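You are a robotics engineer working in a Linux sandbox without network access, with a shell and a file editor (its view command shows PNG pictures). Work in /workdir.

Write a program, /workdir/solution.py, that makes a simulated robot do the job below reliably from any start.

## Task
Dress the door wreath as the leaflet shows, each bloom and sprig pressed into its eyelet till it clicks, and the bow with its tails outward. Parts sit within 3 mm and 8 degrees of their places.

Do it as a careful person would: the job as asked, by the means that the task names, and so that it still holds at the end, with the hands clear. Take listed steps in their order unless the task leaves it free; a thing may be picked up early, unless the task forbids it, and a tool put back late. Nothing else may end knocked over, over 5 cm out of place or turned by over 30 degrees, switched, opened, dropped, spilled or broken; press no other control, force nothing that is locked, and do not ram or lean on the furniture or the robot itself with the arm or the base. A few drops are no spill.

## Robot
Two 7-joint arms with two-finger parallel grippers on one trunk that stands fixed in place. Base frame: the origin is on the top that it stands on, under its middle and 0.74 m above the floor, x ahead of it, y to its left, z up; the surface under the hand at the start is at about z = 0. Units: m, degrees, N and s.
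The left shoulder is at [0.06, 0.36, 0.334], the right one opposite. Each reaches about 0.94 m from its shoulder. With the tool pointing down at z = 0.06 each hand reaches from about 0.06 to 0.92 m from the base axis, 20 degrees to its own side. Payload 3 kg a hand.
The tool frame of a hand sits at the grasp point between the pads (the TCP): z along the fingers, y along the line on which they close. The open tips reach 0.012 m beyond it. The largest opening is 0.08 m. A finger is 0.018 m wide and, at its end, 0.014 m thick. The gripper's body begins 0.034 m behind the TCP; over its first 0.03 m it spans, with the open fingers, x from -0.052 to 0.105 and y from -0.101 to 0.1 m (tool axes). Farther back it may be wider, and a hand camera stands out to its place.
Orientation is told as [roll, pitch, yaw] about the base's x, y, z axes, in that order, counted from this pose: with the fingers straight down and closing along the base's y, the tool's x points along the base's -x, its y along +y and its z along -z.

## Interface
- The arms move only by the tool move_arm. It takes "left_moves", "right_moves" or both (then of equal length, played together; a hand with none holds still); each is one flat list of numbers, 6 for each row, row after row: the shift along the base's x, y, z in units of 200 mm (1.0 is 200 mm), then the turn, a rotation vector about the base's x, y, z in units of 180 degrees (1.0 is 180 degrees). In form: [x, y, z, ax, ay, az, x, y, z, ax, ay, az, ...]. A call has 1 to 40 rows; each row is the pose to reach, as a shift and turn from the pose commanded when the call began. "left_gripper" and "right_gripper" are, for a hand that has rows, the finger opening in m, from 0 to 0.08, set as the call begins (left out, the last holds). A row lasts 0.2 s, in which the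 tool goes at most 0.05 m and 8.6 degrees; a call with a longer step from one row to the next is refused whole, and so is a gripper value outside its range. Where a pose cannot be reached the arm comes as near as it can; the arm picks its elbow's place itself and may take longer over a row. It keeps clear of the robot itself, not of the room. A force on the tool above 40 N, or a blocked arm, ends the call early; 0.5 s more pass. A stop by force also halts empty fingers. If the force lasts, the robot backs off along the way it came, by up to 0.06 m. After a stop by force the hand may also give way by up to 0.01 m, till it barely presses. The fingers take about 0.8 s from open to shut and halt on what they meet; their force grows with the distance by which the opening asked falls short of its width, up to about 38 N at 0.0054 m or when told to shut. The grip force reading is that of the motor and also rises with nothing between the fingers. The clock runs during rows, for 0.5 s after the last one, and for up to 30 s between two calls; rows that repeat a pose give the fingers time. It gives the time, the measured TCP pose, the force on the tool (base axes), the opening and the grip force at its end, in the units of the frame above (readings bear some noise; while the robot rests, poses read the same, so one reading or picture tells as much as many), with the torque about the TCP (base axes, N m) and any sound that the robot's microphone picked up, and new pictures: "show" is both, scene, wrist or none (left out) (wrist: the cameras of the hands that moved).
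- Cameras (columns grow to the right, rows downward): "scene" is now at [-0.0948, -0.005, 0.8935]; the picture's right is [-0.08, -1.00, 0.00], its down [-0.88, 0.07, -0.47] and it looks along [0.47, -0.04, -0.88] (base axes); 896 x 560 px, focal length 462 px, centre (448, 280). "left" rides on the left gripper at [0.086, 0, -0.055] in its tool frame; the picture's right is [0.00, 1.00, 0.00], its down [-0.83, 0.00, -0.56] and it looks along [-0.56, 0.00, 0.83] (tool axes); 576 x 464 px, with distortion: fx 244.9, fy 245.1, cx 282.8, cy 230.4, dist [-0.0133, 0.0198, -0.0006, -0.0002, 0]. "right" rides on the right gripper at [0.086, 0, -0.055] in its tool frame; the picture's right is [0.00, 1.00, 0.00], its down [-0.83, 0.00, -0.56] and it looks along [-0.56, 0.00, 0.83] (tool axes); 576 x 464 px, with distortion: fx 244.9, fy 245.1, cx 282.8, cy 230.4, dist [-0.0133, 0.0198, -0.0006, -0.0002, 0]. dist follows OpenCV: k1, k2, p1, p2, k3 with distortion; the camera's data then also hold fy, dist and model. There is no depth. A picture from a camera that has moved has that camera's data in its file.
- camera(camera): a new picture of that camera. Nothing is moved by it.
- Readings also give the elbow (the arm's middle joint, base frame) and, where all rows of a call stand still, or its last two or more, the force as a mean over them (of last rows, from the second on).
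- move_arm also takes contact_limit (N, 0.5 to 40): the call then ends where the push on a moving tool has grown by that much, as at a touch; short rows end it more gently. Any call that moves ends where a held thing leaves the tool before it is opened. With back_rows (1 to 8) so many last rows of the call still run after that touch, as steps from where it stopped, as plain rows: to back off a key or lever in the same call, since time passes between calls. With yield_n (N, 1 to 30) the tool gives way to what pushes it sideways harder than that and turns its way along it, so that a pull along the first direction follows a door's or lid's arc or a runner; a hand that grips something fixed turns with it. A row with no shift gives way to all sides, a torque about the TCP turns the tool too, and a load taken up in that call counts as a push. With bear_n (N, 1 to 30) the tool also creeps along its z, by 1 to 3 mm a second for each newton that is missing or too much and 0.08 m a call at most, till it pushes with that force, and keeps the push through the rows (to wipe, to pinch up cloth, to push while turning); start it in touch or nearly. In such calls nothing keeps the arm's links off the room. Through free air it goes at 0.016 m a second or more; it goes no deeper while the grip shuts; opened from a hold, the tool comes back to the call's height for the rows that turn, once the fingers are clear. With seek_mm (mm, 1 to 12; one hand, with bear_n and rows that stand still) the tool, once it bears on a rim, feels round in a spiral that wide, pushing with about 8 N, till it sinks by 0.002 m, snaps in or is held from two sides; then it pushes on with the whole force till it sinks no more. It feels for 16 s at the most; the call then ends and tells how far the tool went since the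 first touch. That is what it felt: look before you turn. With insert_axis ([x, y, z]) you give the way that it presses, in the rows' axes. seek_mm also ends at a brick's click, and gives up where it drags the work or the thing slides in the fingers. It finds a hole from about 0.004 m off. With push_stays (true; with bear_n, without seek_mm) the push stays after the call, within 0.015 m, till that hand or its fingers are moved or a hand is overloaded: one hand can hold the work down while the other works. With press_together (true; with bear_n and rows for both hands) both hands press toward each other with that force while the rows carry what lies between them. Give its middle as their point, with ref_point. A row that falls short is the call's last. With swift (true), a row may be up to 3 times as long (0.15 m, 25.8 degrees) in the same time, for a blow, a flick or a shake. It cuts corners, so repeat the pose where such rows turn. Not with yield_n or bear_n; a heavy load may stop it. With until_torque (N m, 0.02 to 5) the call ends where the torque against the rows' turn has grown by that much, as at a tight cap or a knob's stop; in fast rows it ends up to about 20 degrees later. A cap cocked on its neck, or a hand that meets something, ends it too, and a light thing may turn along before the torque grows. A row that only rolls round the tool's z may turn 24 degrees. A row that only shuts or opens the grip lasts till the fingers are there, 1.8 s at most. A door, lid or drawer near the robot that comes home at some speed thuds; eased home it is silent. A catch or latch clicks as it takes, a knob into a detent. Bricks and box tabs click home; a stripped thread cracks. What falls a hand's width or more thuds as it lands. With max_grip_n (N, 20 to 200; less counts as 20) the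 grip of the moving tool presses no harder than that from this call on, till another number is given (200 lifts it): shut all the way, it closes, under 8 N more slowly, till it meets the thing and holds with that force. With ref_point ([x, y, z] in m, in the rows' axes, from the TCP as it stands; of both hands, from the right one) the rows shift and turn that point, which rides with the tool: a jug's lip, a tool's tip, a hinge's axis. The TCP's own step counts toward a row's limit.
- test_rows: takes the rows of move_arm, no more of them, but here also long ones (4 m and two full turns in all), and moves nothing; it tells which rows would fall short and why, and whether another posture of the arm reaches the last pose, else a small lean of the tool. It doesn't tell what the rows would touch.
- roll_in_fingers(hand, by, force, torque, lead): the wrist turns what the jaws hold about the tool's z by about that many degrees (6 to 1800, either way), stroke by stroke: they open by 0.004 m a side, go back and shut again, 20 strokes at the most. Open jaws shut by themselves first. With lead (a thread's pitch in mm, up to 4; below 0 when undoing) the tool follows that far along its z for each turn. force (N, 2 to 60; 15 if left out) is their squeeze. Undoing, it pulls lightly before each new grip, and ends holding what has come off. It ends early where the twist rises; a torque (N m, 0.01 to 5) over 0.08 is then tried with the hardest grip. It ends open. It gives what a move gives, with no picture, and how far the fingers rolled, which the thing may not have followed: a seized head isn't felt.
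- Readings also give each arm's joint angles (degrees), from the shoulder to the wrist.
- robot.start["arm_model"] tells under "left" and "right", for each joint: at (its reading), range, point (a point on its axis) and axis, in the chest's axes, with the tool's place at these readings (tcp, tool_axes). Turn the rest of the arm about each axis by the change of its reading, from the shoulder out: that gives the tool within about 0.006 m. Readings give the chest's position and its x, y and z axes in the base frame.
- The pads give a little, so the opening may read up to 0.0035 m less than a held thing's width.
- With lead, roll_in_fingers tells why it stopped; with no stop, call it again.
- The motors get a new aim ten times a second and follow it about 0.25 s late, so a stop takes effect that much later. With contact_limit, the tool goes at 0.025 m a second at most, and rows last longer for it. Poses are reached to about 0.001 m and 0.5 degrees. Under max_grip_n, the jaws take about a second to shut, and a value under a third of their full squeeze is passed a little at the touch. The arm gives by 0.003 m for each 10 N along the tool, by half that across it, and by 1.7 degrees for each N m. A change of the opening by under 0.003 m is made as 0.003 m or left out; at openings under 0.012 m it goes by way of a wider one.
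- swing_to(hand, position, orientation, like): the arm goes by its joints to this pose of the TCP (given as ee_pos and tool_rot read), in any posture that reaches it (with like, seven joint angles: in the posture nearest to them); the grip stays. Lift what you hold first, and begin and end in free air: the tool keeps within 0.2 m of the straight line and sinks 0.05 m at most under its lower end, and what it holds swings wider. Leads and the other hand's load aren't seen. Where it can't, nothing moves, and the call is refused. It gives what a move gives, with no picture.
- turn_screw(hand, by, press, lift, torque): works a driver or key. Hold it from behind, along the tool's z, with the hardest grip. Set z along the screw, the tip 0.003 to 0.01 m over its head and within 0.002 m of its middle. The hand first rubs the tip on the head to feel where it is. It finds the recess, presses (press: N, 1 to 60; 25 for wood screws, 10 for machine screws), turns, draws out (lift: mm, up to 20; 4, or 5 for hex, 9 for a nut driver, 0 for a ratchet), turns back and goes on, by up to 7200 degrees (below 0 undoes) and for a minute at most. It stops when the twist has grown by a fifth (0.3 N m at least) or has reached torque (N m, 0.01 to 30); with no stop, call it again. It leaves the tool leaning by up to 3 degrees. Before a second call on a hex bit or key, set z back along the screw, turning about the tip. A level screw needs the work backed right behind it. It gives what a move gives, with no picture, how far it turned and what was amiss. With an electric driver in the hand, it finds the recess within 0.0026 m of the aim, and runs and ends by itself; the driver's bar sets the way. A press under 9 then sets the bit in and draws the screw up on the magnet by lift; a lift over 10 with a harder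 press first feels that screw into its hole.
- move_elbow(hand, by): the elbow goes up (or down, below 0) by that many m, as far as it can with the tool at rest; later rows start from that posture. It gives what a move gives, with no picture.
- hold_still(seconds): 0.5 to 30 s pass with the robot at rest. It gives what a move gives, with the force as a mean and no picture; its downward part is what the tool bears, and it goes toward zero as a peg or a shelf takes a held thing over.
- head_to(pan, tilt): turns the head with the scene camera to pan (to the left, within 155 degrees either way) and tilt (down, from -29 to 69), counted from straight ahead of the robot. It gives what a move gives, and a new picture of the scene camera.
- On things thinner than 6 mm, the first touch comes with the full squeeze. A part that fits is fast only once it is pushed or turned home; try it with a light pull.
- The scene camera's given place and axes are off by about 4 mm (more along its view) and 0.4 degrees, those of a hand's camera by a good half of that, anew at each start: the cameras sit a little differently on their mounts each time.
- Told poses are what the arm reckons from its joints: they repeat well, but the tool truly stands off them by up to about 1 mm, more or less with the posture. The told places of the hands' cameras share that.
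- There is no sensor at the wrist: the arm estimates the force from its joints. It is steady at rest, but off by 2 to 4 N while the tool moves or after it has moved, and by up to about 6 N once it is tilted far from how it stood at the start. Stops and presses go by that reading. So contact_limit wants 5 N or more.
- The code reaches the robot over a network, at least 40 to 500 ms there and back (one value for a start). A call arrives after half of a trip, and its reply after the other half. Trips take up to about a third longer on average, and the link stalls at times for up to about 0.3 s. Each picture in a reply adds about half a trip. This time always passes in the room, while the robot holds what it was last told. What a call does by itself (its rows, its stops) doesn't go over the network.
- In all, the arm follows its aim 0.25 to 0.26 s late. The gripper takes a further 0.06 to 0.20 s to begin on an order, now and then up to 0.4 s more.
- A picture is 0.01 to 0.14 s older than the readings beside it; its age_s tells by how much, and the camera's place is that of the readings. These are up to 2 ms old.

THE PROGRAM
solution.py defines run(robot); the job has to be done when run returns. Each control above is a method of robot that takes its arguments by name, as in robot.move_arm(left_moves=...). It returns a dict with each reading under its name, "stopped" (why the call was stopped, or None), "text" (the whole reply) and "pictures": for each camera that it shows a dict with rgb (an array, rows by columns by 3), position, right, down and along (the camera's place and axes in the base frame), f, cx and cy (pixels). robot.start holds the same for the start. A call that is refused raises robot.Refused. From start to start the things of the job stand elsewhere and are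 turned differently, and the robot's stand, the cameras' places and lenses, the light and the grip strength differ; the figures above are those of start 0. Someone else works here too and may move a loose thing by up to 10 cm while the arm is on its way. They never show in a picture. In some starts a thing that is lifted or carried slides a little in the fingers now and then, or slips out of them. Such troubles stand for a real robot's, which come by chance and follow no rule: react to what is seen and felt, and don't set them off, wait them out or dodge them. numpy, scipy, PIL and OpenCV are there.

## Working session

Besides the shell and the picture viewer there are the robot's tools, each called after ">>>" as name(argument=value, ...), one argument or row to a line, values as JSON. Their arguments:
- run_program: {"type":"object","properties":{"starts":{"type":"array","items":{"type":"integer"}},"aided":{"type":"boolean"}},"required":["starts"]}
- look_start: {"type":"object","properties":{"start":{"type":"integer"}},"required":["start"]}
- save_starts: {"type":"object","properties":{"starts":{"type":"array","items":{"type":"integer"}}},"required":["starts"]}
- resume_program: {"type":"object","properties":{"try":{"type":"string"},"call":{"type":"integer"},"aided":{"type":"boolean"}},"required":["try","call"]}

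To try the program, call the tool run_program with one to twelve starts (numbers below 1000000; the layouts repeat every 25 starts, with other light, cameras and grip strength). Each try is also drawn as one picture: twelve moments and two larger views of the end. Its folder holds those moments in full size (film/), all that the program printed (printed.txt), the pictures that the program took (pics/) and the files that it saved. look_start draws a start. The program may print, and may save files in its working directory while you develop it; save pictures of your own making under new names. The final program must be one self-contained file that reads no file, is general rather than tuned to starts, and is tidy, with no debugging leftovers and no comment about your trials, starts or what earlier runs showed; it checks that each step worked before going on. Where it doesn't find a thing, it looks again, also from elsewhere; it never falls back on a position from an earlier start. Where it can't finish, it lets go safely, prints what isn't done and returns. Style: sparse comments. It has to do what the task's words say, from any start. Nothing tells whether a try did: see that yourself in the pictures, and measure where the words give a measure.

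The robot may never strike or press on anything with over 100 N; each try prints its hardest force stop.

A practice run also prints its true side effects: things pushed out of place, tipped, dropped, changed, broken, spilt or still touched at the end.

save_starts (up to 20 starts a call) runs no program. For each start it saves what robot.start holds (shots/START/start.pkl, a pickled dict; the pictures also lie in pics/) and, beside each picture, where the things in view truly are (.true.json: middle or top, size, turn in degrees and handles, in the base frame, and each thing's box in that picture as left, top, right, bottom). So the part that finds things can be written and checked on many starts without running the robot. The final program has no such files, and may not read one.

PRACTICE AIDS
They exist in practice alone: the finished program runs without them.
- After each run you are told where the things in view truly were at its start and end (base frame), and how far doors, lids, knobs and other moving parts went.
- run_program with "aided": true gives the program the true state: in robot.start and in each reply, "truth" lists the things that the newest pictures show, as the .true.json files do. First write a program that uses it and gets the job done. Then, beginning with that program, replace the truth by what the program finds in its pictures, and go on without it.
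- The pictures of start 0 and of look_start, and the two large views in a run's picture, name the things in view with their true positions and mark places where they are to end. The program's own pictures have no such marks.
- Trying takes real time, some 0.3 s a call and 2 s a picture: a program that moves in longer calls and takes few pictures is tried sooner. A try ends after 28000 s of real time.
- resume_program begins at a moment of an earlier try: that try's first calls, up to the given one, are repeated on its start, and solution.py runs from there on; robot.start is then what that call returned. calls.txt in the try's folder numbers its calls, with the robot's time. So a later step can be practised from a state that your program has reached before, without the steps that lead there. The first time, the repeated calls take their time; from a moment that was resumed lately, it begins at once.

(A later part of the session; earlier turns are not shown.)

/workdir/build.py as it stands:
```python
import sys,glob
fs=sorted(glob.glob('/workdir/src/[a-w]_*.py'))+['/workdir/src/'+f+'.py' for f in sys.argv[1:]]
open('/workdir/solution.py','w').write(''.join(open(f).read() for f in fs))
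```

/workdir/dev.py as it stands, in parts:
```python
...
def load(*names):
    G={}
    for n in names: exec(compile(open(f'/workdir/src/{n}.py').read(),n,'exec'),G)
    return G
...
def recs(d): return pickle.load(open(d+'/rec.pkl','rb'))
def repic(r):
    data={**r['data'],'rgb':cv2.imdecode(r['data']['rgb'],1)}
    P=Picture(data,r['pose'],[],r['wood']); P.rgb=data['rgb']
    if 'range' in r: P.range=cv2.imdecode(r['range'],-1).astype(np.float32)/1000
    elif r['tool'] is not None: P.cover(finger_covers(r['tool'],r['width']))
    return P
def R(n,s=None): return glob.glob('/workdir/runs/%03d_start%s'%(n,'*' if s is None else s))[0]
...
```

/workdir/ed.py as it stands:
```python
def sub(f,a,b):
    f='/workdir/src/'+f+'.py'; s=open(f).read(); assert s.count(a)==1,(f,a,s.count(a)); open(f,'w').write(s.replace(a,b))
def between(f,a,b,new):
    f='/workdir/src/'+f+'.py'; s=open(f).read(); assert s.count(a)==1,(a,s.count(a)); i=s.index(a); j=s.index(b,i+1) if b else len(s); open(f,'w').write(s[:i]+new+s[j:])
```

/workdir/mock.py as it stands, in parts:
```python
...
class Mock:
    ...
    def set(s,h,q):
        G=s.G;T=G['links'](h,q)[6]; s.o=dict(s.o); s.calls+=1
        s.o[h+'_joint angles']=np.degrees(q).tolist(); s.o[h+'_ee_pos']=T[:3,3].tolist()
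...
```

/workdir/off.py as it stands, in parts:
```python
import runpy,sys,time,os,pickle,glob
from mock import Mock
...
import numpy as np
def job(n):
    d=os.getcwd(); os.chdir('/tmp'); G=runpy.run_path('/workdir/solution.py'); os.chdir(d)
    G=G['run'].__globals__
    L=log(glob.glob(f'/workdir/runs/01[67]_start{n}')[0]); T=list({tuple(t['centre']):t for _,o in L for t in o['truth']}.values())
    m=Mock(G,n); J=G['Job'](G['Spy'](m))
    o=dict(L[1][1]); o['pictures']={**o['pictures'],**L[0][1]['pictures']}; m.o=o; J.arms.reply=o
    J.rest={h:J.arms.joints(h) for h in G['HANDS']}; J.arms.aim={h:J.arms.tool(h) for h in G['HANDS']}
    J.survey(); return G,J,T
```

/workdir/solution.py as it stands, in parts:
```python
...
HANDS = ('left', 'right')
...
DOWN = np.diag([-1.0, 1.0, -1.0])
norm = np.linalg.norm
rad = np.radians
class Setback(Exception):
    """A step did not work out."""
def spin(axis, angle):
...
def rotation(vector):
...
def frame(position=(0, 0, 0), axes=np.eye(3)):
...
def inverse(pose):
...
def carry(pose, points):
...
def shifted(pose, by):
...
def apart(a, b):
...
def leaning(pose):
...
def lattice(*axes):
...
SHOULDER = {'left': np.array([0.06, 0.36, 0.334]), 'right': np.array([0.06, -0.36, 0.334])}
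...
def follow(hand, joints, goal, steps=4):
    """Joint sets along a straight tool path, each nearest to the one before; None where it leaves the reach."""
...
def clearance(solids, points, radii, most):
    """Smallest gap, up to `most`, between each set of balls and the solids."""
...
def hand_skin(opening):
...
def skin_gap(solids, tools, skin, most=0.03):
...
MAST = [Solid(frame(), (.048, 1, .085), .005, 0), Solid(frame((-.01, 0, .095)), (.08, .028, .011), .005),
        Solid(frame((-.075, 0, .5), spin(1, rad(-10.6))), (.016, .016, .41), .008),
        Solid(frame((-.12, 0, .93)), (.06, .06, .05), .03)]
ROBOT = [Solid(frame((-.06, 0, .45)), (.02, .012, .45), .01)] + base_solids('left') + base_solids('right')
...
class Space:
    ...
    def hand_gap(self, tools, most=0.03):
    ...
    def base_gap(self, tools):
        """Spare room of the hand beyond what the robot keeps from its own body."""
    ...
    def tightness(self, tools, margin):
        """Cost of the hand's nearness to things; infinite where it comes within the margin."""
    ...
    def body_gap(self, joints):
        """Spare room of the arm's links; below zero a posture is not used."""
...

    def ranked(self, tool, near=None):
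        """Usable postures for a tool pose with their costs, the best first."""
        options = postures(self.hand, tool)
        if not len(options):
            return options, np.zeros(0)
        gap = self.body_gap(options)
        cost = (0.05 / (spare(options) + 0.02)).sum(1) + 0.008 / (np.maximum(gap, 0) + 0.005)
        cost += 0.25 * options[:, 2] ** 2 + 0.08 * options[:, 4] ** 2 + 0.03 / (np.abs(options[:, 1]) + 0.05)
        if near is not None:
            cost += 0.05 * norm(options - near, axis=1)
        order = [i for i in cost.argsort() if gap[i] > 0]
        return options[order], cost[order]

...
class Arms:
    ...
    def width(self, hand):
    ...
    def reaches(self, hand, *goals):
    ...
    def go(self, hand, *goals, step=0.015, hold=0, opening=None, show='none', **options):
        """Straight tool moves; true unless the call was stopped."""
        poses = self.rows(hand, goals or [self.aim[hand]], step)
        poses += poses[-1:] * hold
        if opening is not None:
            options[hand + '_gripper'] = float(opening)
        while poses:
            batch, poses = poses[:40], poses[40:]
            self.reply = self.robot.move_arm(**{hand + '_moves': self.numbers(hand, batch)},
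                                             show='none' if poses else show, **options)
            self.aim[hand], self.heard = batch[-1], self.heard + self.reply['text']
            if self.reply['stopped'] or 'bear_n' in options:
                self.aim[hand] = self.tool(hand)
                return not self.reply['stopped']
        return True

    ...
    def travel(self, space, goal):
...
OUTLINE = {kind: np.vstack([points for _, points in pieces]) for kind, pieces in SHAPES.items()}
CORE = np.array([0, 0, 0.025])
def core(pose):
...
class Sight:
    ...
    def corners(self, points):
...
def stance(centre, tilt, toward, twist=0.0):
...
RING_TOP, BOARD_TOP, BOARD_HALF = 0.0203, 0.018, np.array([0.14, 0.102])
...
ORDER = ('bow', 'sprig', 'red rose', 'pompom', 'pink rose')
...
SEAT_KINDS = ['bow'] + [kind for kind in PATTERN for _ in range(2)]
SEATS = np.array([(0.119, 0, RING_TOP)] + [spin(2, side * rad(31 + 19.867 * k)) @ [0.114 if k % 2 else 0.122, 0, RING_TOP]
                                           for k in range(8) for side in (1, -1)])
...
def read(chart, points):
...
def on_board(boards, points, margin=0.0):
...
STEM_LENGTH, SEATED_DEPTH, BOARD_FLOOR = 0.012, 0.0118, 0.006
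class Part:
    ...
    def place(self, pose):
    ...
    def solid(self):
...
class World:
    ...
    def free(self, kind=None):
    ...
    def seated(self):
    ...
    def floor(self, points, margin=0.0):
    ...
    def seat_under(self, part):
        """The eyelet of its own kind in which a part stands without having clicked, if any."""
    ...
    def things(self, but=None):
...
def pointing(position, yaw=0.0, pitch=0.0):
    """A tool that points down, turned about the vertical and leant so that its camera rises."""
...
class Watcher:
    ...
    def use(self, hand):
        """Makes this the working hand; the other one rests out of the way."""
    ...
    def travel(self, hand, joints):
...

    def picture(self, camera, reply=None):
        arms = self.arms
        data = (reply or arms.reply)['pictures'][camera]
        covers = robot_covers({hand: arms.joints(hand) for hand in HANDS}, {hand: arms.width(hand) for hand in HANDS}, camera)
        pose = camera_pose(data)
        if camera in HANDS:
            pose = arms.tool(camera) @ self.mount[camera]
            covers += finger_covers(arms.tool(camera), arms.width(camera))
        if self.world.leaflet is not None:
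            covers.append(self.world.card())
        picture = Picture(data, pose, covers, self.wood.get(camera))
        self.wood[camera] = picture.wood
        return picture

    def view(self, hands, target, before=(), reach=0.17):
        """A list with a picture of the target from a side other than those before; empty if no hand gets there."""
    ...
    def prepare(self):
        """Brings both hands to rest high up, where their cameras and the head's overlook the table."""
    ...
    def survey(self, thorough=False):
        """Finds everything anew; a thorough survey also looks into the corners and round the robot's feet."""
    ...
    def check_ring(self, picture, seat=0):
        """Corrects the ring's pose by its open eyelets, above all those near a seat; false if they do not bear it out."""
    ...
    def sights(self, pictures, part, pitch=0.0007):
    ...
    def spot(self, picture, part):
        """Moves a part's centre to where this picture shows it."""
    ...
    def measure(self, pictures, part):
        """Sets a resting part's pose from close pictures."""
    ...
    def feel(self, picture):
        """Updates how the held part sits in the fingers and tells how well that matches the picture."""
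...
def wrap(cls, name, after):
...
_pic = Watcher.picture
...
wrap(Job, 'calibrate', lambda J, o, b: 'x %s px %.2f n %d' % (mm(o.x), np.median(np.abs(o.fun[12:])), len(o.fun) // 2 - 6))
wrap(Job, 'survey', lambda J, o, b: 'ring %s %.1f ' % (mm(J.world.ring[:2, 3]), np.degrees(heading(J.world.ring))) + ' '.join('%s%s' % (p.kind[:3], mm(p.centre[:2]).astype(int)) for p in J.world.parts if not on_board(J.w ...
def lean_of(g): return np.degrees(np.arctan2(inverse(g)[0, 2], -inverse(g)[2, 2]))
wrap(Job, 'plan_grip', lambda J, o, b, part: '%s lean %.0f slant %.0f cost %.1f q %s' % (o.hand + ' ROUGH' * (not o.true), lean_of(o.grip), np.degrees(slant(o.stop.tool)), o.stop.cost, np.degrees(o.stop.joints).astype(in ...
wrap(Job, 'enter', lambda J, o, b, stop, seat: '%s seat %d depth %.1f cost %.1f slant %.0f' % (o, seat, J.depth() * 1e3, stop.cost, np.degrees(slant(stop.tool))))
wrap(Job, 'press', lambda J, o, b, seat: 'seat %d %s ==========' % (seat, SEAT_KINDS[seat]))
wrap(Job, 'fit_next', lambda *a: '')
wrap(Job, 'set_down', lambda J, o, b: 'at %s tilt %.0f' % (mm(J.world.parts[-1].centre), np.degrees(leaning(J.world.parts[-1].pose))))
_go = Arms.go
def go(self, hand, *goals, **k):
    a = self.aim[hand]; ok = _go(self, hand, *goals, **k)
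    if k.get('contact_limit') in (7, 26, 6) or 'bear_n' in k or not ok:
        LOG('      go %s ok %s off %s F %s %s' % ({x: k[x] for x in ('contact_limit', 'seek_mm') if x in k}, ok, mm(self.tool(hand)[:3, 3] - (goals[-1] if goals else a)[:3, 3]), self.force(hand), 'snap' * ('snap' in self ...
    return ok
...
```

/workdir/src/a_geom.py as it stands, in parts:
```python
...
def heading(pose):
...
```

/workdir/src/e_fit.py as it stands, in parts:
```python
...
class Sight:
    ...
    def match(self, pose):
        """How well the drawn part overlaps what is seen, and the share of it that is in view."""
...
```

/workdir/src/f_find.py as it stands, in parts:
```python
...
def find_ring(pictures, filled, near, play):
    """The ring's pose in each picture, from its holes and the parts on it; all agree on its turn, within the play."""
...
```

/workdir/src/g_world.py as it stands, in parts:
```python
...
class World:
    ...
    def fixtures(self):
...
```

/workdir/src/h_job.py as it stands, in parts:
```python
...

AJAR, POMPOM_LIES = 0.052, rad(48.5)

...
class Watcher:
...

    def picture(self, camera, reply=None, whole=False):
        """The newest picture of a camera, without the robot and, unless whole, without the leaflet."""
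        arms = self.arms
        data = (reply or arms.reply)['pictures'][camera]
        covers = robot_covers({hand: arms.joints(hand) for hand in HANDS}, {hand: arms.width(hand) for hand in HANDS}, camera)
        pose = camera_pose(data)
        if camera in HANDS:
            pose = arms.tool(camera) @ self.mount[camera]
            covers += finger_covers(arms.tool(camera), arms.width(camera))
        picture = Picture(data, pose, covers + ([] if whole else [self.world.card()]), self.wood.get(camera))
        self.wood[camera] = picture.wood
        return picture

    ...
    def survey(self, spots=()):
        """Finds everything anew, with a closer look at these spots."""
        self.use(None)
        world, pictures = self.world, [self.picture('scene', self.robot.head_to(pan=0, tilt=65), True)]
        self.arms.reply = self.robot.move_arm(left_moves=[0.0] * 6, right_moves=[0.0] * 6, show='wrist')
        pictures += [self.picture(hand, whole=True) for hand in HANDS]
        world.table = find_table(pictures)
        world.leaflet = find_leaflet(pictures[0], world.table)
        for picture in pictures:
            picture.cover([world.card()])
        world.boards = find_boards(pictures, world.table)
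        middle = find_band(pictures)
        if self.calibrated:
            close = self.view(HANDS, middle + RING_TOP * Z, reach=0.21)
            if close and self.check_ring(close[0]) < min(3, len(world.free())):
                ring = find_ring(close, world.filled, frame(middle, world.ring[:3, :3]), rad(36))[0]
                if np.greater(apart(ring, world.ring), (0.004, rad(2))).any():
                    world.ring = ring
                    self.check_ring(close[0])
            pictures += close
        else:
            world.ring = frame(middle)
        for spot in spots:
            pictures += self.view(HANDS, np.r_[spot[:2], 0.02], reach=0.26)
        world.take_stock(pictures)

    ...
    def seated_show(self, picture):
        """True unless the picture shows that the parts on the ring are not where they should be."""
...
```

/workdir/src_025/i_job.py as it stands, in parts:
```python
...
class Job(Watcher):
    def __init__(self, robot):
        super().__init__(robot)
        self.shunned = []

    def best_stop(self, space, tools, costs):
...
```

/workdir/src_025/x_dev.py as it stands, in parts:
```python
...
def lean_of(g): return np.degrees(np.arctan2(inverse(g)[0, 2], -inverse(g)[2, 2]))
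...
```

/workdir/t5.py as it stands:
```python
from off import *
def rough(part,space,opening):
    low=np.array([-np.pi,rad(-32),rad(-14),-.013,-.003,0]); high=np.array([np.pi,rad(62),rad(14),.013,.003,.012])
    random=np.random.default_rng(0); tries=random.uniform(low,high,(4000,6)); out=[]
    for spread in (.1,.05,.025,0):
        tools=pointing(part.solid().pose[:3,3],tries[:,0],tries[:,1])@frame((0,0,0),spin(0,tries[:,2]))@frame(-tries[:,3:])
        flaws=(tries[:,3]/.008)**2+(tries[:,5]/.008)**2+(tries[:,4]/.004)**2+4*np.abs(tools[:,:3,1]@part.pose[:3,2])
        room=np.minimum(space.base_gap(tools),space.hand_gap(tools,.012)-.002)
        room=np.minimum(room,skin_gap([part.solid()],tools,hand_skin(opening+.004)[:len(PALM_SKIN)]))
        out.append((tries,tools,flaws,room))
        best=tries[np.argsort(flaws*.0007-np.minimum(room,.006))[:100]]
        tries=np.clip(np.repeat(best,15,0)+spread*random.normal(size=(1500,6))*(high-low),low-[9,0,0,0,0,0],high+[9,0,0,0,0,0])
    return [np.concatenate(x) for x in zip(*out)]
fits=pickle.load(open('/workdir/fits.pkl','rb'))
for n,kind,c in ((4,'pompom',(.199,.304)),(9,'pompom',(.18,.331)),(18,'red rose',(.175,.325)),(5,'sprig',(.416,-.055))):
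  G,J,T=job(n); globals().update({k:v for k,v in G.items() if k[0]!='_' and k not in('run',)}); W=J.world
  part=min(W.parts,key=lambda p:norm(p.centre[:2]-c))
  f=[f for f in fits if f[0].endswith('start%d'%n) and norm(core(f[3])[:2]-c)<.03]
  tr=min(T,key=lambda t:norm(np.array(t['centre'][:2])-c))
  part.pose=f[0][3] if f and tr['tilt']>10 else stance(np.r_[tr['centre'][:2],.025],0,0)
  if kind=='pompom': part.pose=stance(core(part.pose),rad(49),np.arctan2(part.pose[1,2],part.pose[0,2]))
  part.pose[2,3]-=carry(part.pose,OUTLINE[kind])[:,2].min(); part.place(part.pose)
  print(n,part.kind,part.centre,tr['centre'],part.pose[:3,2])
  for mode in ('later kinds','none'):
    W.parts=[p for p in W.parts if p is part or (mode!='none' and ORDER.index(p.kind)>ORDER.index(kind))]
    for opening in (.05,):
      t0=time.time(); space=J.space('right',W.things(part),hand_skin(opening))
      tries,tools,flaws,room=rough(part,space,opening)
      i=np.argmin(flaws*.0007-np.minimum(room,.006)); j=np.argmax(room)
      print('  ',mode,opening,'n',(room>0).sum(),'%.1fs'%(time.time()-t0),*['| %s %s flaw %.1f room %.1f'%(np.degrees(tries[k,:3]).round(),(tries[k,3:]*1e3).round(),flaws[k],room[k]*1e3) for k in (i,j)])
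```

```bash
cd /workdir && cat > e3.py <<'E'
from ed import *
sub('h_job',"if close and self.check_ring(close[0]) < min(3, len(world.free())):","if close and self.check_ring(close[0]) < 3:")
open('src/i_job.py','w').write('''

# ---------------------------------------------------------------- choosing grips and places

HOVER, NEAR = 0.075, 0.035
OPENING = {kind: 0.08 if kind == 'bow' else AJAR for kind in ORDER}
WIDTH = {kind: 0.07 if kind == 'bow' else 0.035 for kind in ORDER}
Stop = namedtuple('Stop', 'cost tool joints index')
Plan = namedtuple('Plan', 'cost hand grip stop true')


def true_grips(kind):
    """Tool poses in a part's frame that pinch its head's widest round, their lean from its axis and their flaws."""
    waist = {'bow': 0.023, 'sprig': 0.022, 'pompom': 0.023}.get(kind, 0.029)
    turns = (90, 270) if kind == 'bow' else range(0, 360, 15)
    turn, lean, across, deep = lattice(rad(turns), rad(np.arange(-175, 180, 5)), (-.006, 0, .006), (0, .003, .0065, .0095)).T
    axes = spin(2, turn) @ spin(1, lean) @ DOWN
    flaws = 200 * np.abs(across) + 150 * np.abs(deep - max(0.0285 - waist, 0.002)) + 1.0 * (deep > 0.008)
    return frame(waist * Z - across[:, None] * axes[:, :, 0] - deep[:, None] * axes[:, :, 2], axes), lean, flaws


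def rough_grips(part, space):
    """Pinches good only for taking a part out of a tight spot, and their flaws: random ones, then more round the roomiest."""
    low, high = np.r_[rad([-180, -32, -14]), -0.013, -0.003, 0], np.r_[rad([180, 62, 14]), 0.013, 0.003, 0.012]
    random, found = np.random.default_rng(part.failures), []
    tries = random.uniform(low, high, (4000, 6))
    for spread in (0.1, 0.05, 0.025, 0.015, 0):
        yaw, pitch, roll, offset = *tries.T[:3], tries[:, 3:]
        tools = pointing(part.solid().pose[:3, 3], yaw, pitch) @ frame(axes=spin(0, roll)) @ frame(-offset)
        flaws = ((offset / [0.008, 0.004, 0.008]) ** 2).sum(1) + 4 * np.abs(tools[:, :3, 1] @ part.pose[:3, 2])
        room = np.minimum(space.base_gap(tools), space.hand_gap(tools, 0.012) - 0.002)
        found.append((inverse(part.pose) @ tools[room > 0], flaws[room > 0]))
        best = np.repeat(tries[np.argsort(0.0007 * flaws - np.minimum(room, 0.006))[:100]], 15, 0)
        tries = np.clip(best + spread * (high - low) * random.normal(size=best.shape), low, high)
    return [np.concatenate(column) for column in zip(*found)]


def slant(tools):
    return np.arccos(np.clip(-tools[..., 2, 2], -1, 1))


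class Planner(Watcher):
    def __init__(self, robot):
        super().__init__(robot)
        self.shunned = []

    def best_stop(self, space, tools, costs, near=None):
        """The best of these tool poses that the arm can come straight down to, with the joints above it."""
        pull = 0.05 if near is None else 0.25
        near, best, tried = self.arms.joints(space.hand) if near is None else near, None, []
        for index in costs.argsort():
            if np.isinf(costs[index]) or len(tried) > 250 or (best and costs[index] > best.cost - 1.0):
                break
            if tried and np.abs(tools[tried] - tools[index]).max((1, 2)).min() < 0.05:
                continue
            tried.append(index)
            for joints, strain in list(zip(*space.ranked(tools[index], near, pull)))[:12:4]:
                path = follow(space.hand, joints, shifted(tools[index], HOVER * Z), 3)
                if path is not None and space.body_gap(path).min() > 0:
                    if not best or costs[index] + strain < best.cost:
                        best = Stop(costs[index] + strain, tools[index], path[-1], index)
                    break
        return best

    def plan_seat(self, hand, kind, grip, near):
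        """The best stop at which this grip presses a part into a free eyelet, and that seat; None if there is none."""
        world = self.world
        turns = [0.0] if kind == 'bow' else rad(np.arange(0, 360, 10))
        seats = [(seat, turn) for seat in world.free(kind) for turn in turns]
        tools = np.array([world.seat(seat, turn) for seat, turn in seats]) @ grip
        space = self.space(hand, world.things(self.held), hand_skin(min(WIDTH[kind] + 0.008, 0.08)))
        stop = self.best_stop(space, tools, space.tightness(tools, 0.0015), near)
        return stop and (stop, seats[stop.index][0])

    def rate(self, part, space, grips, costs):
        """The tool poses of these grips and their full costs."""
        tools = part.pose @ grips
        usable = slant(tools) < rad(62)
        usable[usable] = skin_gap([part.solid()], tools[usable], hand_skin(OPENING[part.kind] + 0.008)) > 0.001
        for tool in self.shunned:
            usable &= np.abs(tools - tool).max((1, 2)) > 0.15
        costs = np.where(usable, costs + 2 * slant(tools) ** 2, np.inf)
        costs[usable] += space.tightness(tools[usable], 0.002)
        return tools, costs

    def plan_grip(self, part, solids):
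        """The best grip that can seat the part, else one that can stand it up, else one that can move it at all."""
        spaces = [self.space(hand, solids, hand_skin(OPENING[part.kind])) for hand in HANDS]
        grips, lean, flaws = true_grips(part.kind)
        # The tilt that is left when the hand has turned the part as far up as it can.
        left_over = np.maximum(np.maximum(lean - rad(52), -lean - rad(28)), 0)
        awkward = 2 * np.abs(lean + rad(10)) + 12 * left_over + 6 * (left_over > rad(72))
        tools, costs = self.rate(part, spaces[0], grips, flaws + awkward)
        costs[np.isfinite(costs)] += np.where(spaces[0].base_gap(tools[np.isfinite(costs)]) < 0.002, np.inf, 0)
        plans = []
        for space in spaces:
            untried = costs.copy()
            for _ in range(6):
                stop = self.best_stop(space, tools, untried)
                if not stop:
                    break
                seat = self.plan_seat(space.hand, part.kind, grips[stop.index], stop.joints)
                plans.append(Plan(stop.cost + (seat[0].cost if seat else 12), space.hand, grips[stop.index], stop, True))
                if seat or left_over[stop.index] > rad(8):
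                    break
                untried[np.abs(lean - lean[stop.index]) < rad(7)] = np.inf
        if not plans:
            grips, flaws = rough_grips(part, spaces[0])
            tools, costs = self.rate(part, spaces[0], grips, flaws)
            stops = [(space.hand, self.best_stop(space, tools, costs)) for space in spaces]
            plans = [Plan(stop.cost, hand, grips[stop.index], stop, False) for hand, stop in stops if stop]
        return min(plans, key=lambda plan: plan.cost + 0.5 * (plan.hand != self.hand), default=None)

    def open_spots(self, shun):
        """Places on the table or well inside a board where a part has room, and their costs."""
        world, here = self.world, self.arms.tool(self.hand)[:3, 3]
        (_, right), (far, left) = world.table
        spots = lattice(np.arange(0.16, far - 0.14, 0.02), np.arange(right + 0.15, left - 0.14, 0.02), [0])
        spots[:, 2] = world.floor(spots)
        spots = spots[(spots[:, 2] == 0) | on_board(world.boards, spots, -0.05)]
        points, tall = spots[:, None] + 0.035 * Z, world.room()[1:] + MAST + ROBOT
        room = np.minimum(clearance(world.things(), points, np.zeros(1), 0.09), clearance(tall, points, np.zeros(1), 0.2) / 2)
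        others = [part.solid() for part in world.parts + world.seated()]
        room = np.where(spots[:, 2] > 0, np.minimum(clearance(others, points, np.zeros(1), 0.07),
                                                    clearance(tall, points, np.zeros(1), 0.2) / 2), room)
        costs = 3 * norm(spots - here, axis=1) - 50 * room + 6 * np.maximum(np.abs(spots[:, 1]) - 0.35, 0)
        if shun is not None:
            costs += 10 * (norm(spots - shun, axis=1) < 0.26)
        best = costs.argsort()[:40:4]
        return spots[best], costs[best] - costs.min()

    def plan_rest(self, shun):
        """The best stop at which the held part is set down: upright, else the way it lies by itself."""
        part, held = self.held, inverse(self.grip)
        spots, costs = self.open_spots(shun)
        pitches = np.r_[rad(np.arange(-35, 61, 5)), np.arctan2(held[0, 2], -held[2, 2])]
        index, yaw, pitch = lattice(range(len(spots)), rad(np.arange(-180, 180, 20)), pitches).T
        spots, costs = spots[index.astype(int)], costs[index.astype(int)]
        tools = pointing(spots, yaw, pitch)
        lowest = carry(tools @ held, OUTLINE[part.kind])[..., 2].min(-1)
        tools = shifted(tools, np.c_[(spots - core(tools @ held))[:, :2], spots[:, 2] - lowest])
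        if part.kind == 'bow':
            costs += 10 * leaning(tools @ held @ frame(axes=spin(0, BOW_LIES)))
        else:
            tilt = leaning(tools @ held)
            costs += np.where(tilt < rad(4), 0, 4 + 10 * np.abs(tilt - POMPOM_LIES))
        space = self.space(self.hand, self.world.things(), hand_skin(min(WIDTH[part.kind] + 0.01, 0.08)))
        return self.best_stop(space, tools, costs + space.tightness(tools, 0.0015), self.arms.joints(self.hand))


# ---------------------------------------------------------------- the job

class Job(Planner):
    def approach(self, part):
        """Measures a part and brings the open hand above it; gives the plan and the part's pose that it was made for."""
        pictures = []
        if part.pegged:
            part.pose = stance(part.centre * [1, 1, 0] + CORE + BOARD_FLOOR * Z, 0, 0)
        else:
            for _ in range(2):
                for picture in self.view(HANDS, part.centre, pictures):
                    self.spot(picture, part)
                    pictures.append(picture)
            if not pictures:
                raise Setback('no hand gets a look at the %s' % part.kind)
            self.measure(pictures, part)
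        for _ in range(3):
            planned, plan = part.pose, self.plan_grip(part, self.world.things(part)) or self.make_room(part)
            self.travel(plan.hand, plan.stop.joints)
            self.arms.go(plan.hand, shifted(plan.stop.tool, HOVER * Z), opening=OPENING[part.kind], hold=1, show='wrist')
            pictures.append(self.picture(plan.hand))
            if part.pegged:
                self.spot(pictures[-1], part)
                part.pose = stance(part.centre * [1, 1, 0] + CORE + BOARD_FLOOR * Z, 0, 0)
            self.measure(pictures, part)
            if (norm(core(planned) - part.centre) < (0.012 if part.pegged else 0.004) and
                    planned[:3, 2] @ part.pose[:3, 2] > np.cos(rad(8))):
                break
        return plan, planned, pictures

    def make_room(self, part):
        """Sets aside the loose parts that keep the hands from this one, and plans its grip anew."""
        world = self.world
        plan = not self.making_room and self.plan_grip(part, world.fixtures())
        self.making_room = True
        for other in list(world.parts) if plan else []:
            if other is not part and skin_gap([other.solid()], plan.stop.tool, hand_skin(OPENING[part.kind])) < 0.008:
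                self.grasp(other)
                self.lift()
                self.set_down(part.centre)
        plan = plan and self.plan_grip(part, world.things(part))
        if not plan:
            raise Setback('the %s is out of reach' % part.kind)
        return plan

    def grasp(self, part):
        """Shuts the fingers on a part; true if the grip is one that can press it home."""
        arms = self.arms
        plan, planned, pictures = self.approach(part)
        hand = plan.hand

        def target():
            pose = part.pose
            if part.kind != 'bow':
                pose = frame(pose[:3, 3], rotation(np.cross(planned[:3, 2], pose[:3, 2])) @ planned[:3, :3])
            return pose @ plan.grip if plan.true else shifted(plan.stop.tool, part.centre - core(planned))

        arms.go(hand, shifted(target(), NEAR * Z), show='wrist', step=0.02)
        self.measure(pictures + [self.picture(hand)], part)
        foot = min([np.zeros(3), *SHOULDER.values()], key=lambda place: norm((place - part.centre)[:2]))
        away = (part.centre - foot) * [1, 1, 0]
        goals = (shifted(target(), give * away / norm(away)) for give in (0, 0.002, 0.004))
        goal = next((goal for goal in goals if arms.reaches(hand, shifted(goal, 0.028 * Z), goal)), None)
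        if goal is None or not arms.go(hand, shifted(goal, 0.028 * Z), goal, step=0.005, contact_limit=8):
            self.shunned.append(plan.stop.tool)
            raise Setback('the %s hand does not get down to the %s' % (hand, part.kind))
        arms.go(hand, opening=0)
        self.held, self.grip = part, inverse(part.pose) @ arms.tool(hand)
        self.world.parts.remove(part)
        self.check_hold()
        return plan.true and abs(arms.width(hand) - WIDTH[part.kind]) < 0.005

    def check_hold(self):
        if self.held and self.arms.width(self.hand) < 0.003:
            kind, self.held = self.held.kind, None
            raise Setback('the %s is not in the fingers' % kind)

    def lift(self, height=HOVER):
        start = self.arms.aim[self.hand]
        self.arms.go(self.hand, shifted(start, 0.018 * Z), step=0.006)
        self.arms.go(self.hand, shifted(start, height * Z), show='wrist')
        self.check_hold()
        return self.picture(self.hand)

    def loosen(self):
        arms, hand = self.arms, self.hand
        arms.go(hand, shifted(arms.tool(hand), 0.0003 * Z))
        arms.go(hand, opening=min(max(arms.width(hand), WIDTH[self.held.kind]) + 0.009, 0.08), hold=1)

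    def let_go(self):
        self.held.place(self.arms.tool(self.hand) @ inverse(self.grip))
        self.held.pegged = False
        self.loosen()
        self.held = None
        return self.lift()

    def above(self, seat, height):
        """Tool pose that holds the part upright with its tip so high over a seat."""
        pose = self.arms.aim[self.hand] @ inverse(self.grip)
        upright = rotation(np.cross(pose[:3, 2], Z)) @ pose[:3, :3]
        if seat == 0:
            upright = self.world.seat(0)[:3, :3]
        return frame(carry(self.world.ring, SEATS)[seat] + height * Z, upright) @ self.grip

    def depth(self):
        """How far the held part's tip is below the ring's top."""
        return RING_TOP - (self.arms.tool(self.hand) @ inverse(self.grip))[2, 3]

    def enter(self, stop, seat):
        """Brings the held part's stem into the mouth of an eyelet; true if it went in."""
        arms, hand = self.arms, self.hand
        self.travel(hand, stop.joints)
        for height in (0.045, 0.012):
            arms.go(hand, self.above(seat, height), show='wrist')
            self.check_hold()
            picture = self.picture(hand)
            if self.feel(picture) < 0.3:
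                raise Setback('the %s has turned in the fingers' % self.held.kind)
            if self.check_ring(picture, seat) < 3 and not self.seated_show(picture) and (self.world.filled or height > 0.03):
                raise Setback('the ring is not where it was')
        arms.go(hand, self.above(seat, 0.004), step=0.005)
        arms.go(hand, self.above(seat, -0.0045), step=0.003, contact_limit=7)
        self.check_hold()
        if self.depth() < 0.0018:
            arms.go(hand, hold=1, bear_n=8, seek_mm=4, insert_axis=[0, 0, -1])
        return self.depth() > 0.0018

    def press(self, seat):
        """Presses the held part down till it clicks, with a fresh grip if need be, and lets go; true if it sits home."""
        arms, world, hand, part = self.arms, self.world, self.hand, self.held
        arms.go(hand, shifted(arms.tool(hand), (self.depth() - SEATED_DEPTH - 0.0075) * Z), step=0.003, contact_limit=26)
        for _ in range(2):
            if 'snap' not in arms.heard:
                self.loosen()
                arms.go(hand, opening=0)
                self.check_hold()
                arms.go(hand, shifted(arms.tool(hand), -0.016 * Z), step=0.001, contact_limit=30)
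        clicked, picture = 'snap' in arms.heard, self.let_go()
        if not clicked:
            world.parts.append(part)
            return False
        world.filled.add(seat)
        self.check_ring(picture, seat)
        fit, share = self.sights([picture], part)[0].match(part.pose)
        if share > 0.5 and fit < 0.3:
            raise Setback('the %s does not show in its eyelet' % part.kind)
        return True

    def put_down(self, tool):
        """Lowers the held part toward a tool pose till it touches, and leaves it there."""
        part = self.held
        self.arms.go(self.hand, tool, step=0.002, contact_limit=6)
        self.check_hold()
        self.let_go()
        self.world.parts.append(part)

    def set_down(self, shun=None):
        stop = self.plan_rest(shun)
        if not stop:
            raise Setback('no room to set the %s down' % self.held.kind)
        self.travel(self.hand, stop.joints)
        self.arms.go(self.hand, shifted(stop.tool, 0.014 * Z))
        self.put_down(shifted(stop.tool, -0.003 * Z))

    def insert(self):
        """Carries the held part to a free eyelet and starts it there; gives the seat, or None."""
        for _ in range(3):
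            plan = self.plan_seat(self.hand, self.held.kind, self.grip, self.arms.joints(self.hand))
            if not plan:
                break
            if self.enter(*plan):
                return plan[1]
            self.lift(0.06)

    def fit(self, part):
        """Takes a part to its eyelet, setting it down in between where the grip has to change."""
        for _ in range(5):
            self.making_room = False
            true = self.grasp(part)
            seat, self.arms.heard = self.world.seat_under(part), ''
            if seat is None and self.feel(self.lift()) > 0.3 and true:
                seat = self.insert()
            if seat is None:
                self.set_down()
            elif self.press(seat):
                return
        raise Setback('the %s does not go in' % part.kind)

    def fit_next(self, kind):
        world = self.world
        parts = [part for part in world.parts if part.kind == kind]
        if not parts:
            raise Setback('no %s in sight' % kind)
        part = min(parts, key=lambda part: (part.failures, part.pegged, (part.centre[1] > world.ring[1, 3]) != (self.hand == 'left')))
        seen = part.centre
        try:
            self.fit(part)
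        except Setback as setback:
            part.failures, part.pegged = part.failures + 1, False
            if isinstance(setback, Missing):
                world.doubts.append((kind, seen))
                part.pose = None
            raise

    def clear_hand(self):
        """Raises the working hand off the table and puts down what it holds."""
        arms, hand = self.arms, self.hand
        if not hand:
            return
        arms.go(hand, shifted(arms.tool(hand), max(0.12 - arms.tool(hand)[2, 3], 0) * Z), step=0.008)
        try:
            self.check_hold()
            if self.held:
                self.set_down()
        except (Setback, self.robot.Refused):
            if self.held and arms.width(hand) > 0.003:
                self.put_down(shifted(arms.tool(hand), (0.01 - arms.tool(hand)[2, 3]) * Z))
        self.held = None
        arms.go(hand, opening=AJAR)

    def persist(self, step, times):
        """Tries a step; after a setback the hand is cleared and the table looked over, in time also its hidden corners."""
        for attempt in range(times):
            try:
                if attempt:
                    (_, right), (far, left) = self.world.table
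                    spots = [self.arms.tool(self.hand)[:3, 3]] if self.hand else []
                    if attempt in (3, 6):
                        spots += [(0.05, y) for y in (0.56, 0.16, -0.16, -0.56)]
                        spots += [(far - 0.2, left - 0.15), (far - 0.2, right + 0.15)]
                    self.clear_hand()
                    self.survey(spots)
                step()
                return True
            except (Setback, self.robot.Refused) as setback:
                print('Setback:', setback)
        return False

    def dress(self):
        world = self.world
        self.prepare()
        self.survey()
        for part in world.parts:
            part.pegged = part.kind != 'bow' and bool(on_board(world.boards, part.centre, -0.02))
        if self.persist(self.calibrate, 3):
            for kind in ORDER:
                while world.free(kind) and self.persist(lambda: self.fit_next(kind), 9):
                    pass
        self.clear_hand()
        self.use(None)


def run(robot):
    job = Job(robot)
    try:
        job.dress()
    except (Setback, robot.Refused) as setback:
        print('Stopped:', setback)
    for kind in ORDER:
        if job.world.free(kind):
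            print('Not done: %d x %s' % (len(job.world.free(kind)), kind))
''')
sub('b_space','def ranked(self, tool, near=None):','def ranked(self, tool, near=None, pull=0.05):')
sub('b_space','cost += 0.05 * norm(options - near, axis=1)','cost += pull * norm(options - near, axis=1)')
sub('h_job',"AJAR, POMPOM_LIES = 0.052, rad(48.5)","AJAR, POMPOM_LIES, BOW_LIES = 0.052, rad(48.5), rad(20)")
sub('c_arms','''            if self.reply['stopped'] or 'bear_n' in options:
                self.aim[hand] = self.tool(hand)
                return not self.reply['stopped']
''','''            astray = apart(self.aim[hand], self.tool(hand))[0] > 0.01
            if self.reply['stopped'] or astray or 'bear_n' in options:
                self.aim[hand] = self.tool(hand)
                return not self.reply['stopped'] and not astray
''')
sub('c_arms','true unless the call was stopped."""','true unless the call was stopped or fell well short."""')
sub('i_job',"        self.shunned = []\n","        self.shunned, self.making_room = [], False\n")
# dev wrappers
sub('x_dev',"def picture(self, camera, reply=None):\n    p = _pic(self, camera, reply)","def picture(self, camera, reply=None, whole=False):\n    p = _pic(self, camera, reply, whole)")
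sub('x_dev',"lambda J, o, b: 'ring %s %.1f '","lambda J, o, b, *a: 'ring %s %.1f '")
sub('x_dev',"lambda J, o, b, part: '%s lean","lambda J, o, b, part, s: 'none' if not o else '%s lean")
sub('x_dev',"lambda J, o, b, seat: 'seat %d %s ==========' % (seat, SEAT_KINDS[seat])","lambda J, o, b, seat: 'seat %d %s %s' % (seat, SEAT_KINDS[seat], '==========' if o else 'NO CLICK')")
sub('x_dev',"wrap(Job, 'set_down', lambda J, o, b:","wrap(Job, 'make_room', lambda *a: 'done')\nwrap(Job, 'set_down', lambda J, o, b, *a:")
sub('x_dev',"in (7, 26, 6)","in (7, 26, 6, 30)")
E
python e3.py && python build.py x_dev && python -c "
import numpy as np
exec(open('solution.py').read().split('import pickle, time')[0])
P=frame(axes=spin(0,-rad(20)))  # tails (y) go down
print(carry(P,[[0,1,0]]), np.degrees(leaning(P@frame(axes=spin(0,BOW_LIES)))))"; rm -f dev.txt
```

```text
[[ 0.          0.93969262 -0.34202014]] 0.0
```

```bash
cd /workdir && python - <<'E'
s=open('off.py').read()
s=s.replace("J.survey(); return G,J,T","""J.survey(); W=J.world
    W.ring=G['find_ring']([J.picture(c) for c in ('scene','left','right')],set(),W.ring,np.pi)[0]
    return G,J,T""")
open('off.py','w').write(s)
open('m.py','w').write('''from off import *
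allfits=pickle.load(open('/workdir/fits.pkl','rb'))
for n in map(int,sys.argv[1:]):
  G,J,T=job(n); globals().update({k:v for k,v in G.items() if k[0]!='_' and k not in('run',)}); W=J.world; m=J.robot.r
  fits=[f for f in allfits if f[0].endswith('start%d'%n)]
  for kind in ORDER:
    for part in sorted([p for p in W.parts if p.kind==kind],key=lambda p:not on_board(W.boards,p.centre,-.012)):
      f=[f for f in fits if norm(core(f[3])-part.centre)<.03 and (f[1]['tilt']>10 or kind=='bow')]
      ob=on_board(W.boards,part.centre,-.012)
      if ob and kind!='bow': W.parts.remove(part); W.filled.add(W.free(kind)[0]); continue
      tr=min(T,key=lambda t:norm(t['centre']-part.centre)); c=np.array(tr['centre']) if norm(tr['centre']-part.centre)<.03 else part.centre
      part.pose=f[0][3] if f else stance(c*[1,1,0]+[0,0,.025+.006*ob],0,0,np.pi/2*(kind=='bow'))
      if f and kind=='pompom': part.pose=stance(c*[1,1,0]+[0,0,.018],rad(49),np.arctan2(f[0][3][1,2],f[0][3][0,2]))
      if not ob: part.pose[2,3]-=carry(part.pose,OUTLINE[kind])[:,2].min()
      part.place(part.pose); t0=time.time()
      s='%d %s %s t%.0f: '%(n,kind[:4],np.round(part.centre[:2],2),np.degrees(leaning(part.pose))); easy=False
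      try:
        pg=J.plan_grip(part,W.things(part))
        if not pg: s+='BLOCKED '; pg=J.plan_grip(part,W.fixtures())
        if not pg: raise Setback('out of reach')
        hand,grip,stop=pg.hand,pg.grip,pg.stop; s+='ROUGH '*(not pg.true)+'%s lean %.0f sl %.0f c %.1f'%(hand[0],lean_of(grip),np.degrees(slant(stop.tool)),stop.cost)
        J.travel(hand,stop.joints); J.held,J.grip=part,grip; W.parts.remove(part)
        pl=pg.true and J.plan_seat(hand,kind,grip,stop.joints)
        if pl: J.travel(hand,pl[0].joints); W.filled.add(pl[1]); s+=' seat %.1f'%pl[0].cost; easy=stop.cost<6
        else:
            m.o[hand+'_grip_width']=.035; J.arms.reply=m.o; J.lift=lambda:0; J.set_down(); W.parts.remove(part); W.filled.add(W.free(kind)[0]); s+=' down %s tilt %.0f'%(np.round(part.centre[:2],2),np.degrees(leaning(part.pose)))
        J.held=None
      except Setback as x:
        s+=' !!! %s'%x; J.held=None; W.filled.add(W.free(kind)[0])
        if part in W.parts: W.parts.remove(part)
      if not easy: print(s,'%.1fs'%(time.time()-t0),flush=True)
''')
E
(python m.py $(seq 0 12) > /tmp/m1.txt 2>&1 &  python m.py $(seq 13 24) > /tmp/m2.txt 2>&1; wait); cat /tmp/m1.txt /tmp/m2.txt
```

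```text
0 spri [0.35 0.47] t151: l lean 130 sl 21 c 30.0 down [0.34 0.5 ] tilt 80 1.2s
0 spri [ 0.26 -0.42] t152: l lean -110 sl 45 c 33.1 down [ 0.36 -0.46] tilt 80 3.8s
Traceback (most recent call last):
  File "/workdir/m.py", line 4, in <module>
    G,J,T=job(n); globals().update({k:v for k,v in G.items() if k[0]!='_' and k not in('run',)}); W=J.world; m=J.robot.r
          ~~~^^^
  File "/workdir/off.py", line 8, in job
    L=log(glob.glob(f'/workdir/runs/01[67]_start{n}')[0]); T=list({tuple(t['centre']):t for _,o in L for t in o['truth']}.values())
          ~~~~~~~~~~~~~~~~~~~~~~~~~~~~~~~~~~~~~~~~~~~^^^
IndexError: list index out of range
Traceback (most recent call last):
  File "/workdir/m.py", line 4, in <module>
    G,J,T=job(n); globals().update({k:v for k,v in G.items() if k[0]!='_' and k not in('run',)}); W=J.world; m=J.robot.r
          ~~~^^^
  File "/workdir/off.py", line 8, in job
    L=log(glob.glob(f'/workdir/runs/01[67]_start{n}')[0]); T=list({tuple(t['centre']):t for _,o in L for t in o['truth']}.values())
          ~~~~~~~~~~~~~~~~~~~~~~~~~~~~~~~~~~~~~~~~~~~^^^
IndexError: list index out of range
```

```bash
cd /workdir && ls runs | tr '\n' ' '; du -sh runs; df -h /workdir | tail -1
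```

```text
002_start1 004_start0 005_start0 006_start0 007_start0 008_start0 009_start0 010_start0 011_start0 012_start0 013_start0 013_start13 013_start5 014_start0 015_start0 016_start0 016_start11 016_start3 016_start4 016_start5 016_start6 017_start1 017_start14 017_start15 017_start18 017_start19 017_start20 017_start21 017_start22 017_start23 017_start9 018_start0 019_start13 020_start13 021_start13 021_start2 022_start13 023_start13 024_start12 024_start33 024_start7 024_start8 025_start0 025_start1 025_start10 025_start11 025_start2 025_start3 025_start4 025_start5 025_start6 025_start7 025_start8 025_start9 2.8G	runs
/dev/vda        252G  4.4G   77G   6% /
```

```bash
cd /workdir && cat > e4.py <<'E'
from ed import *
between('i_job',"        pitches = np.r_[rad(np.arange(-35, 61, 5))","        space = self.space(self.hand, self.world.things(), hand_skin(min(WIDTH[part.kind] + 0.01",'''        pitches = np.r_[rad(np.arange(-45, 71, 5)), np.arctan2(held[0, 2], -held[2, 2])]
        index, yaw, pitch, gap = lattice(range(len(spots)), rad(np.arange(-180, 180, 20)), pitches, (-0.002, 0.006, 0.013)).T
        spots, costs = spots[index.astype(int)], costs[index.astype(int)] + 200 * gap
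        tools = pointing(spots, yaw, pitch)
        lowest = carry(tools @ held, OUTLINE[part.kind][::2])[..., 2].min(-1)
        tools = shifted(tools, np.c_[(spots - core(tools @ held))[:, :2], spots[:, 2] - lowest + gap])
        if part.kind == 'bow':
            costs += 12 * leaning(tools @ held @ frame(axes=spin(0, BOW_LIES)))
        else:
            tilt = leaning(tools @ held)
            costs += np.where((tilt < rad(4)) & (gap < 0), 0, 4 + 10 * np.abs(tilt - POMPOM_LIES) + 30 * np.maximum(tilt - rad(62), 0))
''')
sub('i_job','''        self.arms.go(self.hand, shifted(stop.tool, 0.014 * Z))
        self.put_down(shifted(stop.tool, -0.003 * Z))''','''        self.arms.go(self.hand, shifted(stop.tool, 0.016 * Z))
        self.put_down(stop.tool)''')
E
python e4.py; python build.py x_dev; (python m.py 0 1 3 4 5 6 9 11 > /tmp/m1.txt 2>&1 &  python m.py 14 15 18 19 20 21 22 23 > /tmp/m2.txt 2>&1; wait); cat /tmp/m1.txt /tmp/m2.txt
```

```text
0 spri [0.35 0.47] t151: l lean 130 sl 21 c 30.0 down [0.34 0.5 ] tilt 70 1.9s
0 spri [ 0.26 -0.42] t152: l lean -110 sl 45 c 33.1 down [ 0.36 -0.46] tilt 75 6.0s
4 pomp [0.2 0.3] t49: ROUGH r lean 25 sl 21 c 3.9 down [0.16 0.14] tilt 47 4.0s
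5 bow [0.43 0.06] t0: r lean -10 sl 10 c 1.5 down [0.42 0.26] tilt 20 1.5s
5 spri [ 0.42 -0.05] t63: ROUGH r lean -62 sl 14 c 3.9 down [0.46 0.26] tilt 47 2.9s
9 pomp [0.18 0.33] t0: ROUGH r lean -29 sl 29 c 6.5 down [0.16 0.17] tilt 4 3.9s
11 bow [0.49 0.11] t91: l lean 65 sl 26 c 10.7 down [0.38 0.25] tilt 5 2.0s
11 spri [0.22 0.22] t151: r lean 130 sl 21 c 29.2 down [0.28 0.25] tilt 70 2.4s
11 pomp [0.09 0.05] t0: r lean 40 sl 40 c 4.3 down [0.28 0.25] tilt 0 1.7s
14 spri [0.33 0.33] t51: r lean 45 sl 14 c 6.9 seat 2.0 2.5s
15 pomp [0.18 0.42] t0: r lean 45 sl 45 c 8.3 seat 2.4 1.7s
18 spri [ 0.41 -0.37] t53: ROUGH l lean 62 sl 10 c 2.6 down [ 0.42 -0.28] tilt 48 2.9s
18 red  [0.18 0.32] t0: ROUGH r lean -27 sl 28 c 7.0 down [0.32 0.02] tilt 47 3.7s
19 spri [0.3  0.47] t151: l lean 130 sl 21 c 30.0 down [0.3  0.51] tilt 70 1.9s
19 red  [0.08 0.19] t179: l lean -130 sl 49 c 36.6 down [ 0.16 -0.11] tilt 95 2.5s
20 spri [0.32 0.56] t151: l lean 130 sl 21 c 29.7 down [0.36 0.6 ] tilt 70 2.3s
20 red  [0.14 0.45] t0: l lean 60 sl 60 c 9.4 down [0.24 0.6 ] tilt 0 1.6s
21 spri [0.48 0.14] t49: l lean -25 sl 24 c 2.2 down [0.46 0.25] tilt 0 2.4s
21 pomp [ 0.12 -0.48] t0: r lean 50 sl 50 c 6.3 down [0.3  0.25] tilt 0 4.0s
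23 pomp [ 0.17 -0.31] t0: l lean -35 sl 35 c 6.9 down [ 0.42 -0.32] tilt 0 2.0s
```

```bash
cd /workdir && cat > e5.py <<'E'
from ed import *
sub('i_job','''                untried[np.abs(lean - lean[stop.index]) < rad(7)] = np.inf
''','''                same_side = (grips[:, 0, 1] * grips[stop.index, 0, 1] > 0) | (part.kind != 'bow')
                untried[(np.abs(lean - lean[stop.index]) < rad(7)) & same_side] = np.inf
''')
E
python e5.py; python build.py x_dev; python m.py 5 | head -3; cat > t7.py <<'E'
from dev import *
import re
# find_ring on close views with many parts seated; pompom lying measure
for s in (0,4,9,11):
  rs=recs(R(25,s)); txt=open(R(25,s)+'/dev.txt').read()
  presses=[(int(a),int(b)) for a,b in re.findall(r'#(\d+) t\d+ press \(\S+\) seat (\d+)',txt)]
  out=[]
  for i,r in enumerate(rs):
    ring=[t for t in r['truth'] or [] if 'ring' in t['name']]
    if r['camera']=='scene' or not ring or r['n']<100: continue
    c=np.array(ring[0]['centre'])*[1,1,0]; P=r['pose']; v=c+RING_TOP*Z-P[:3,3]
    if not(.19<norm(v)<.32 and v@P[:3,2]/norm(v)>.985) or r['notes']: continue
    filled={b for a,b in presses if a<r['n']}
    h=rad(float(re.findall(r'survey \(\S+\) ring \[[^]]*\] (\S+)',txt)[1]))
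    F=find_ring([repic(r)],filled,frame(c+[.008,-.006,0],spin(2,h+rad(20))),rad(36))[0]
    out.append('%d:%s %.1f'%(len(filled),np.round((F[:2,3]-c[:2])*1e3).astype(int),(np.degrees(heading(F)-h)+180)%360-180))
  print(s,out[:10])
E
python t7.py
```

```text
5 spri [ 0.42 -0.05] t63: ROUGH l lean -62 sl 14 c 3.7 down [ 0.3  -0.22] tilt 47 2.7s
0 ['8:[-9  0] -0.1', '8:[-8  0] 0.3', '8:[-9  1] -0.2', '12:[-7  0] 0.5', '15:[-7 -1] 0.7', '15:[-7 -1] 0.5', '15:[-7 -1] 0.7']
4 ['13:[11 -1] -1.4', '13:[11  3] 1.7', '13:[11 -1] -1.5']
9 []
11 []
```

```bash
cd /workdir && python - <<'E'
from ed import *
sub('h_job',"(0.004, rad(2))).any()","(0.005, rad(2.5))).any()")
E
python build.py x_dev && python -m pyflakes solution.py 2>/dev/null | head; python m.py 4 | head
```

```text
4 pomp [0.2 0.3] t49: ROUGH r lean 25 sl 21 c 3.9 down [0.16 0.14] tilt 47 4.6s
```

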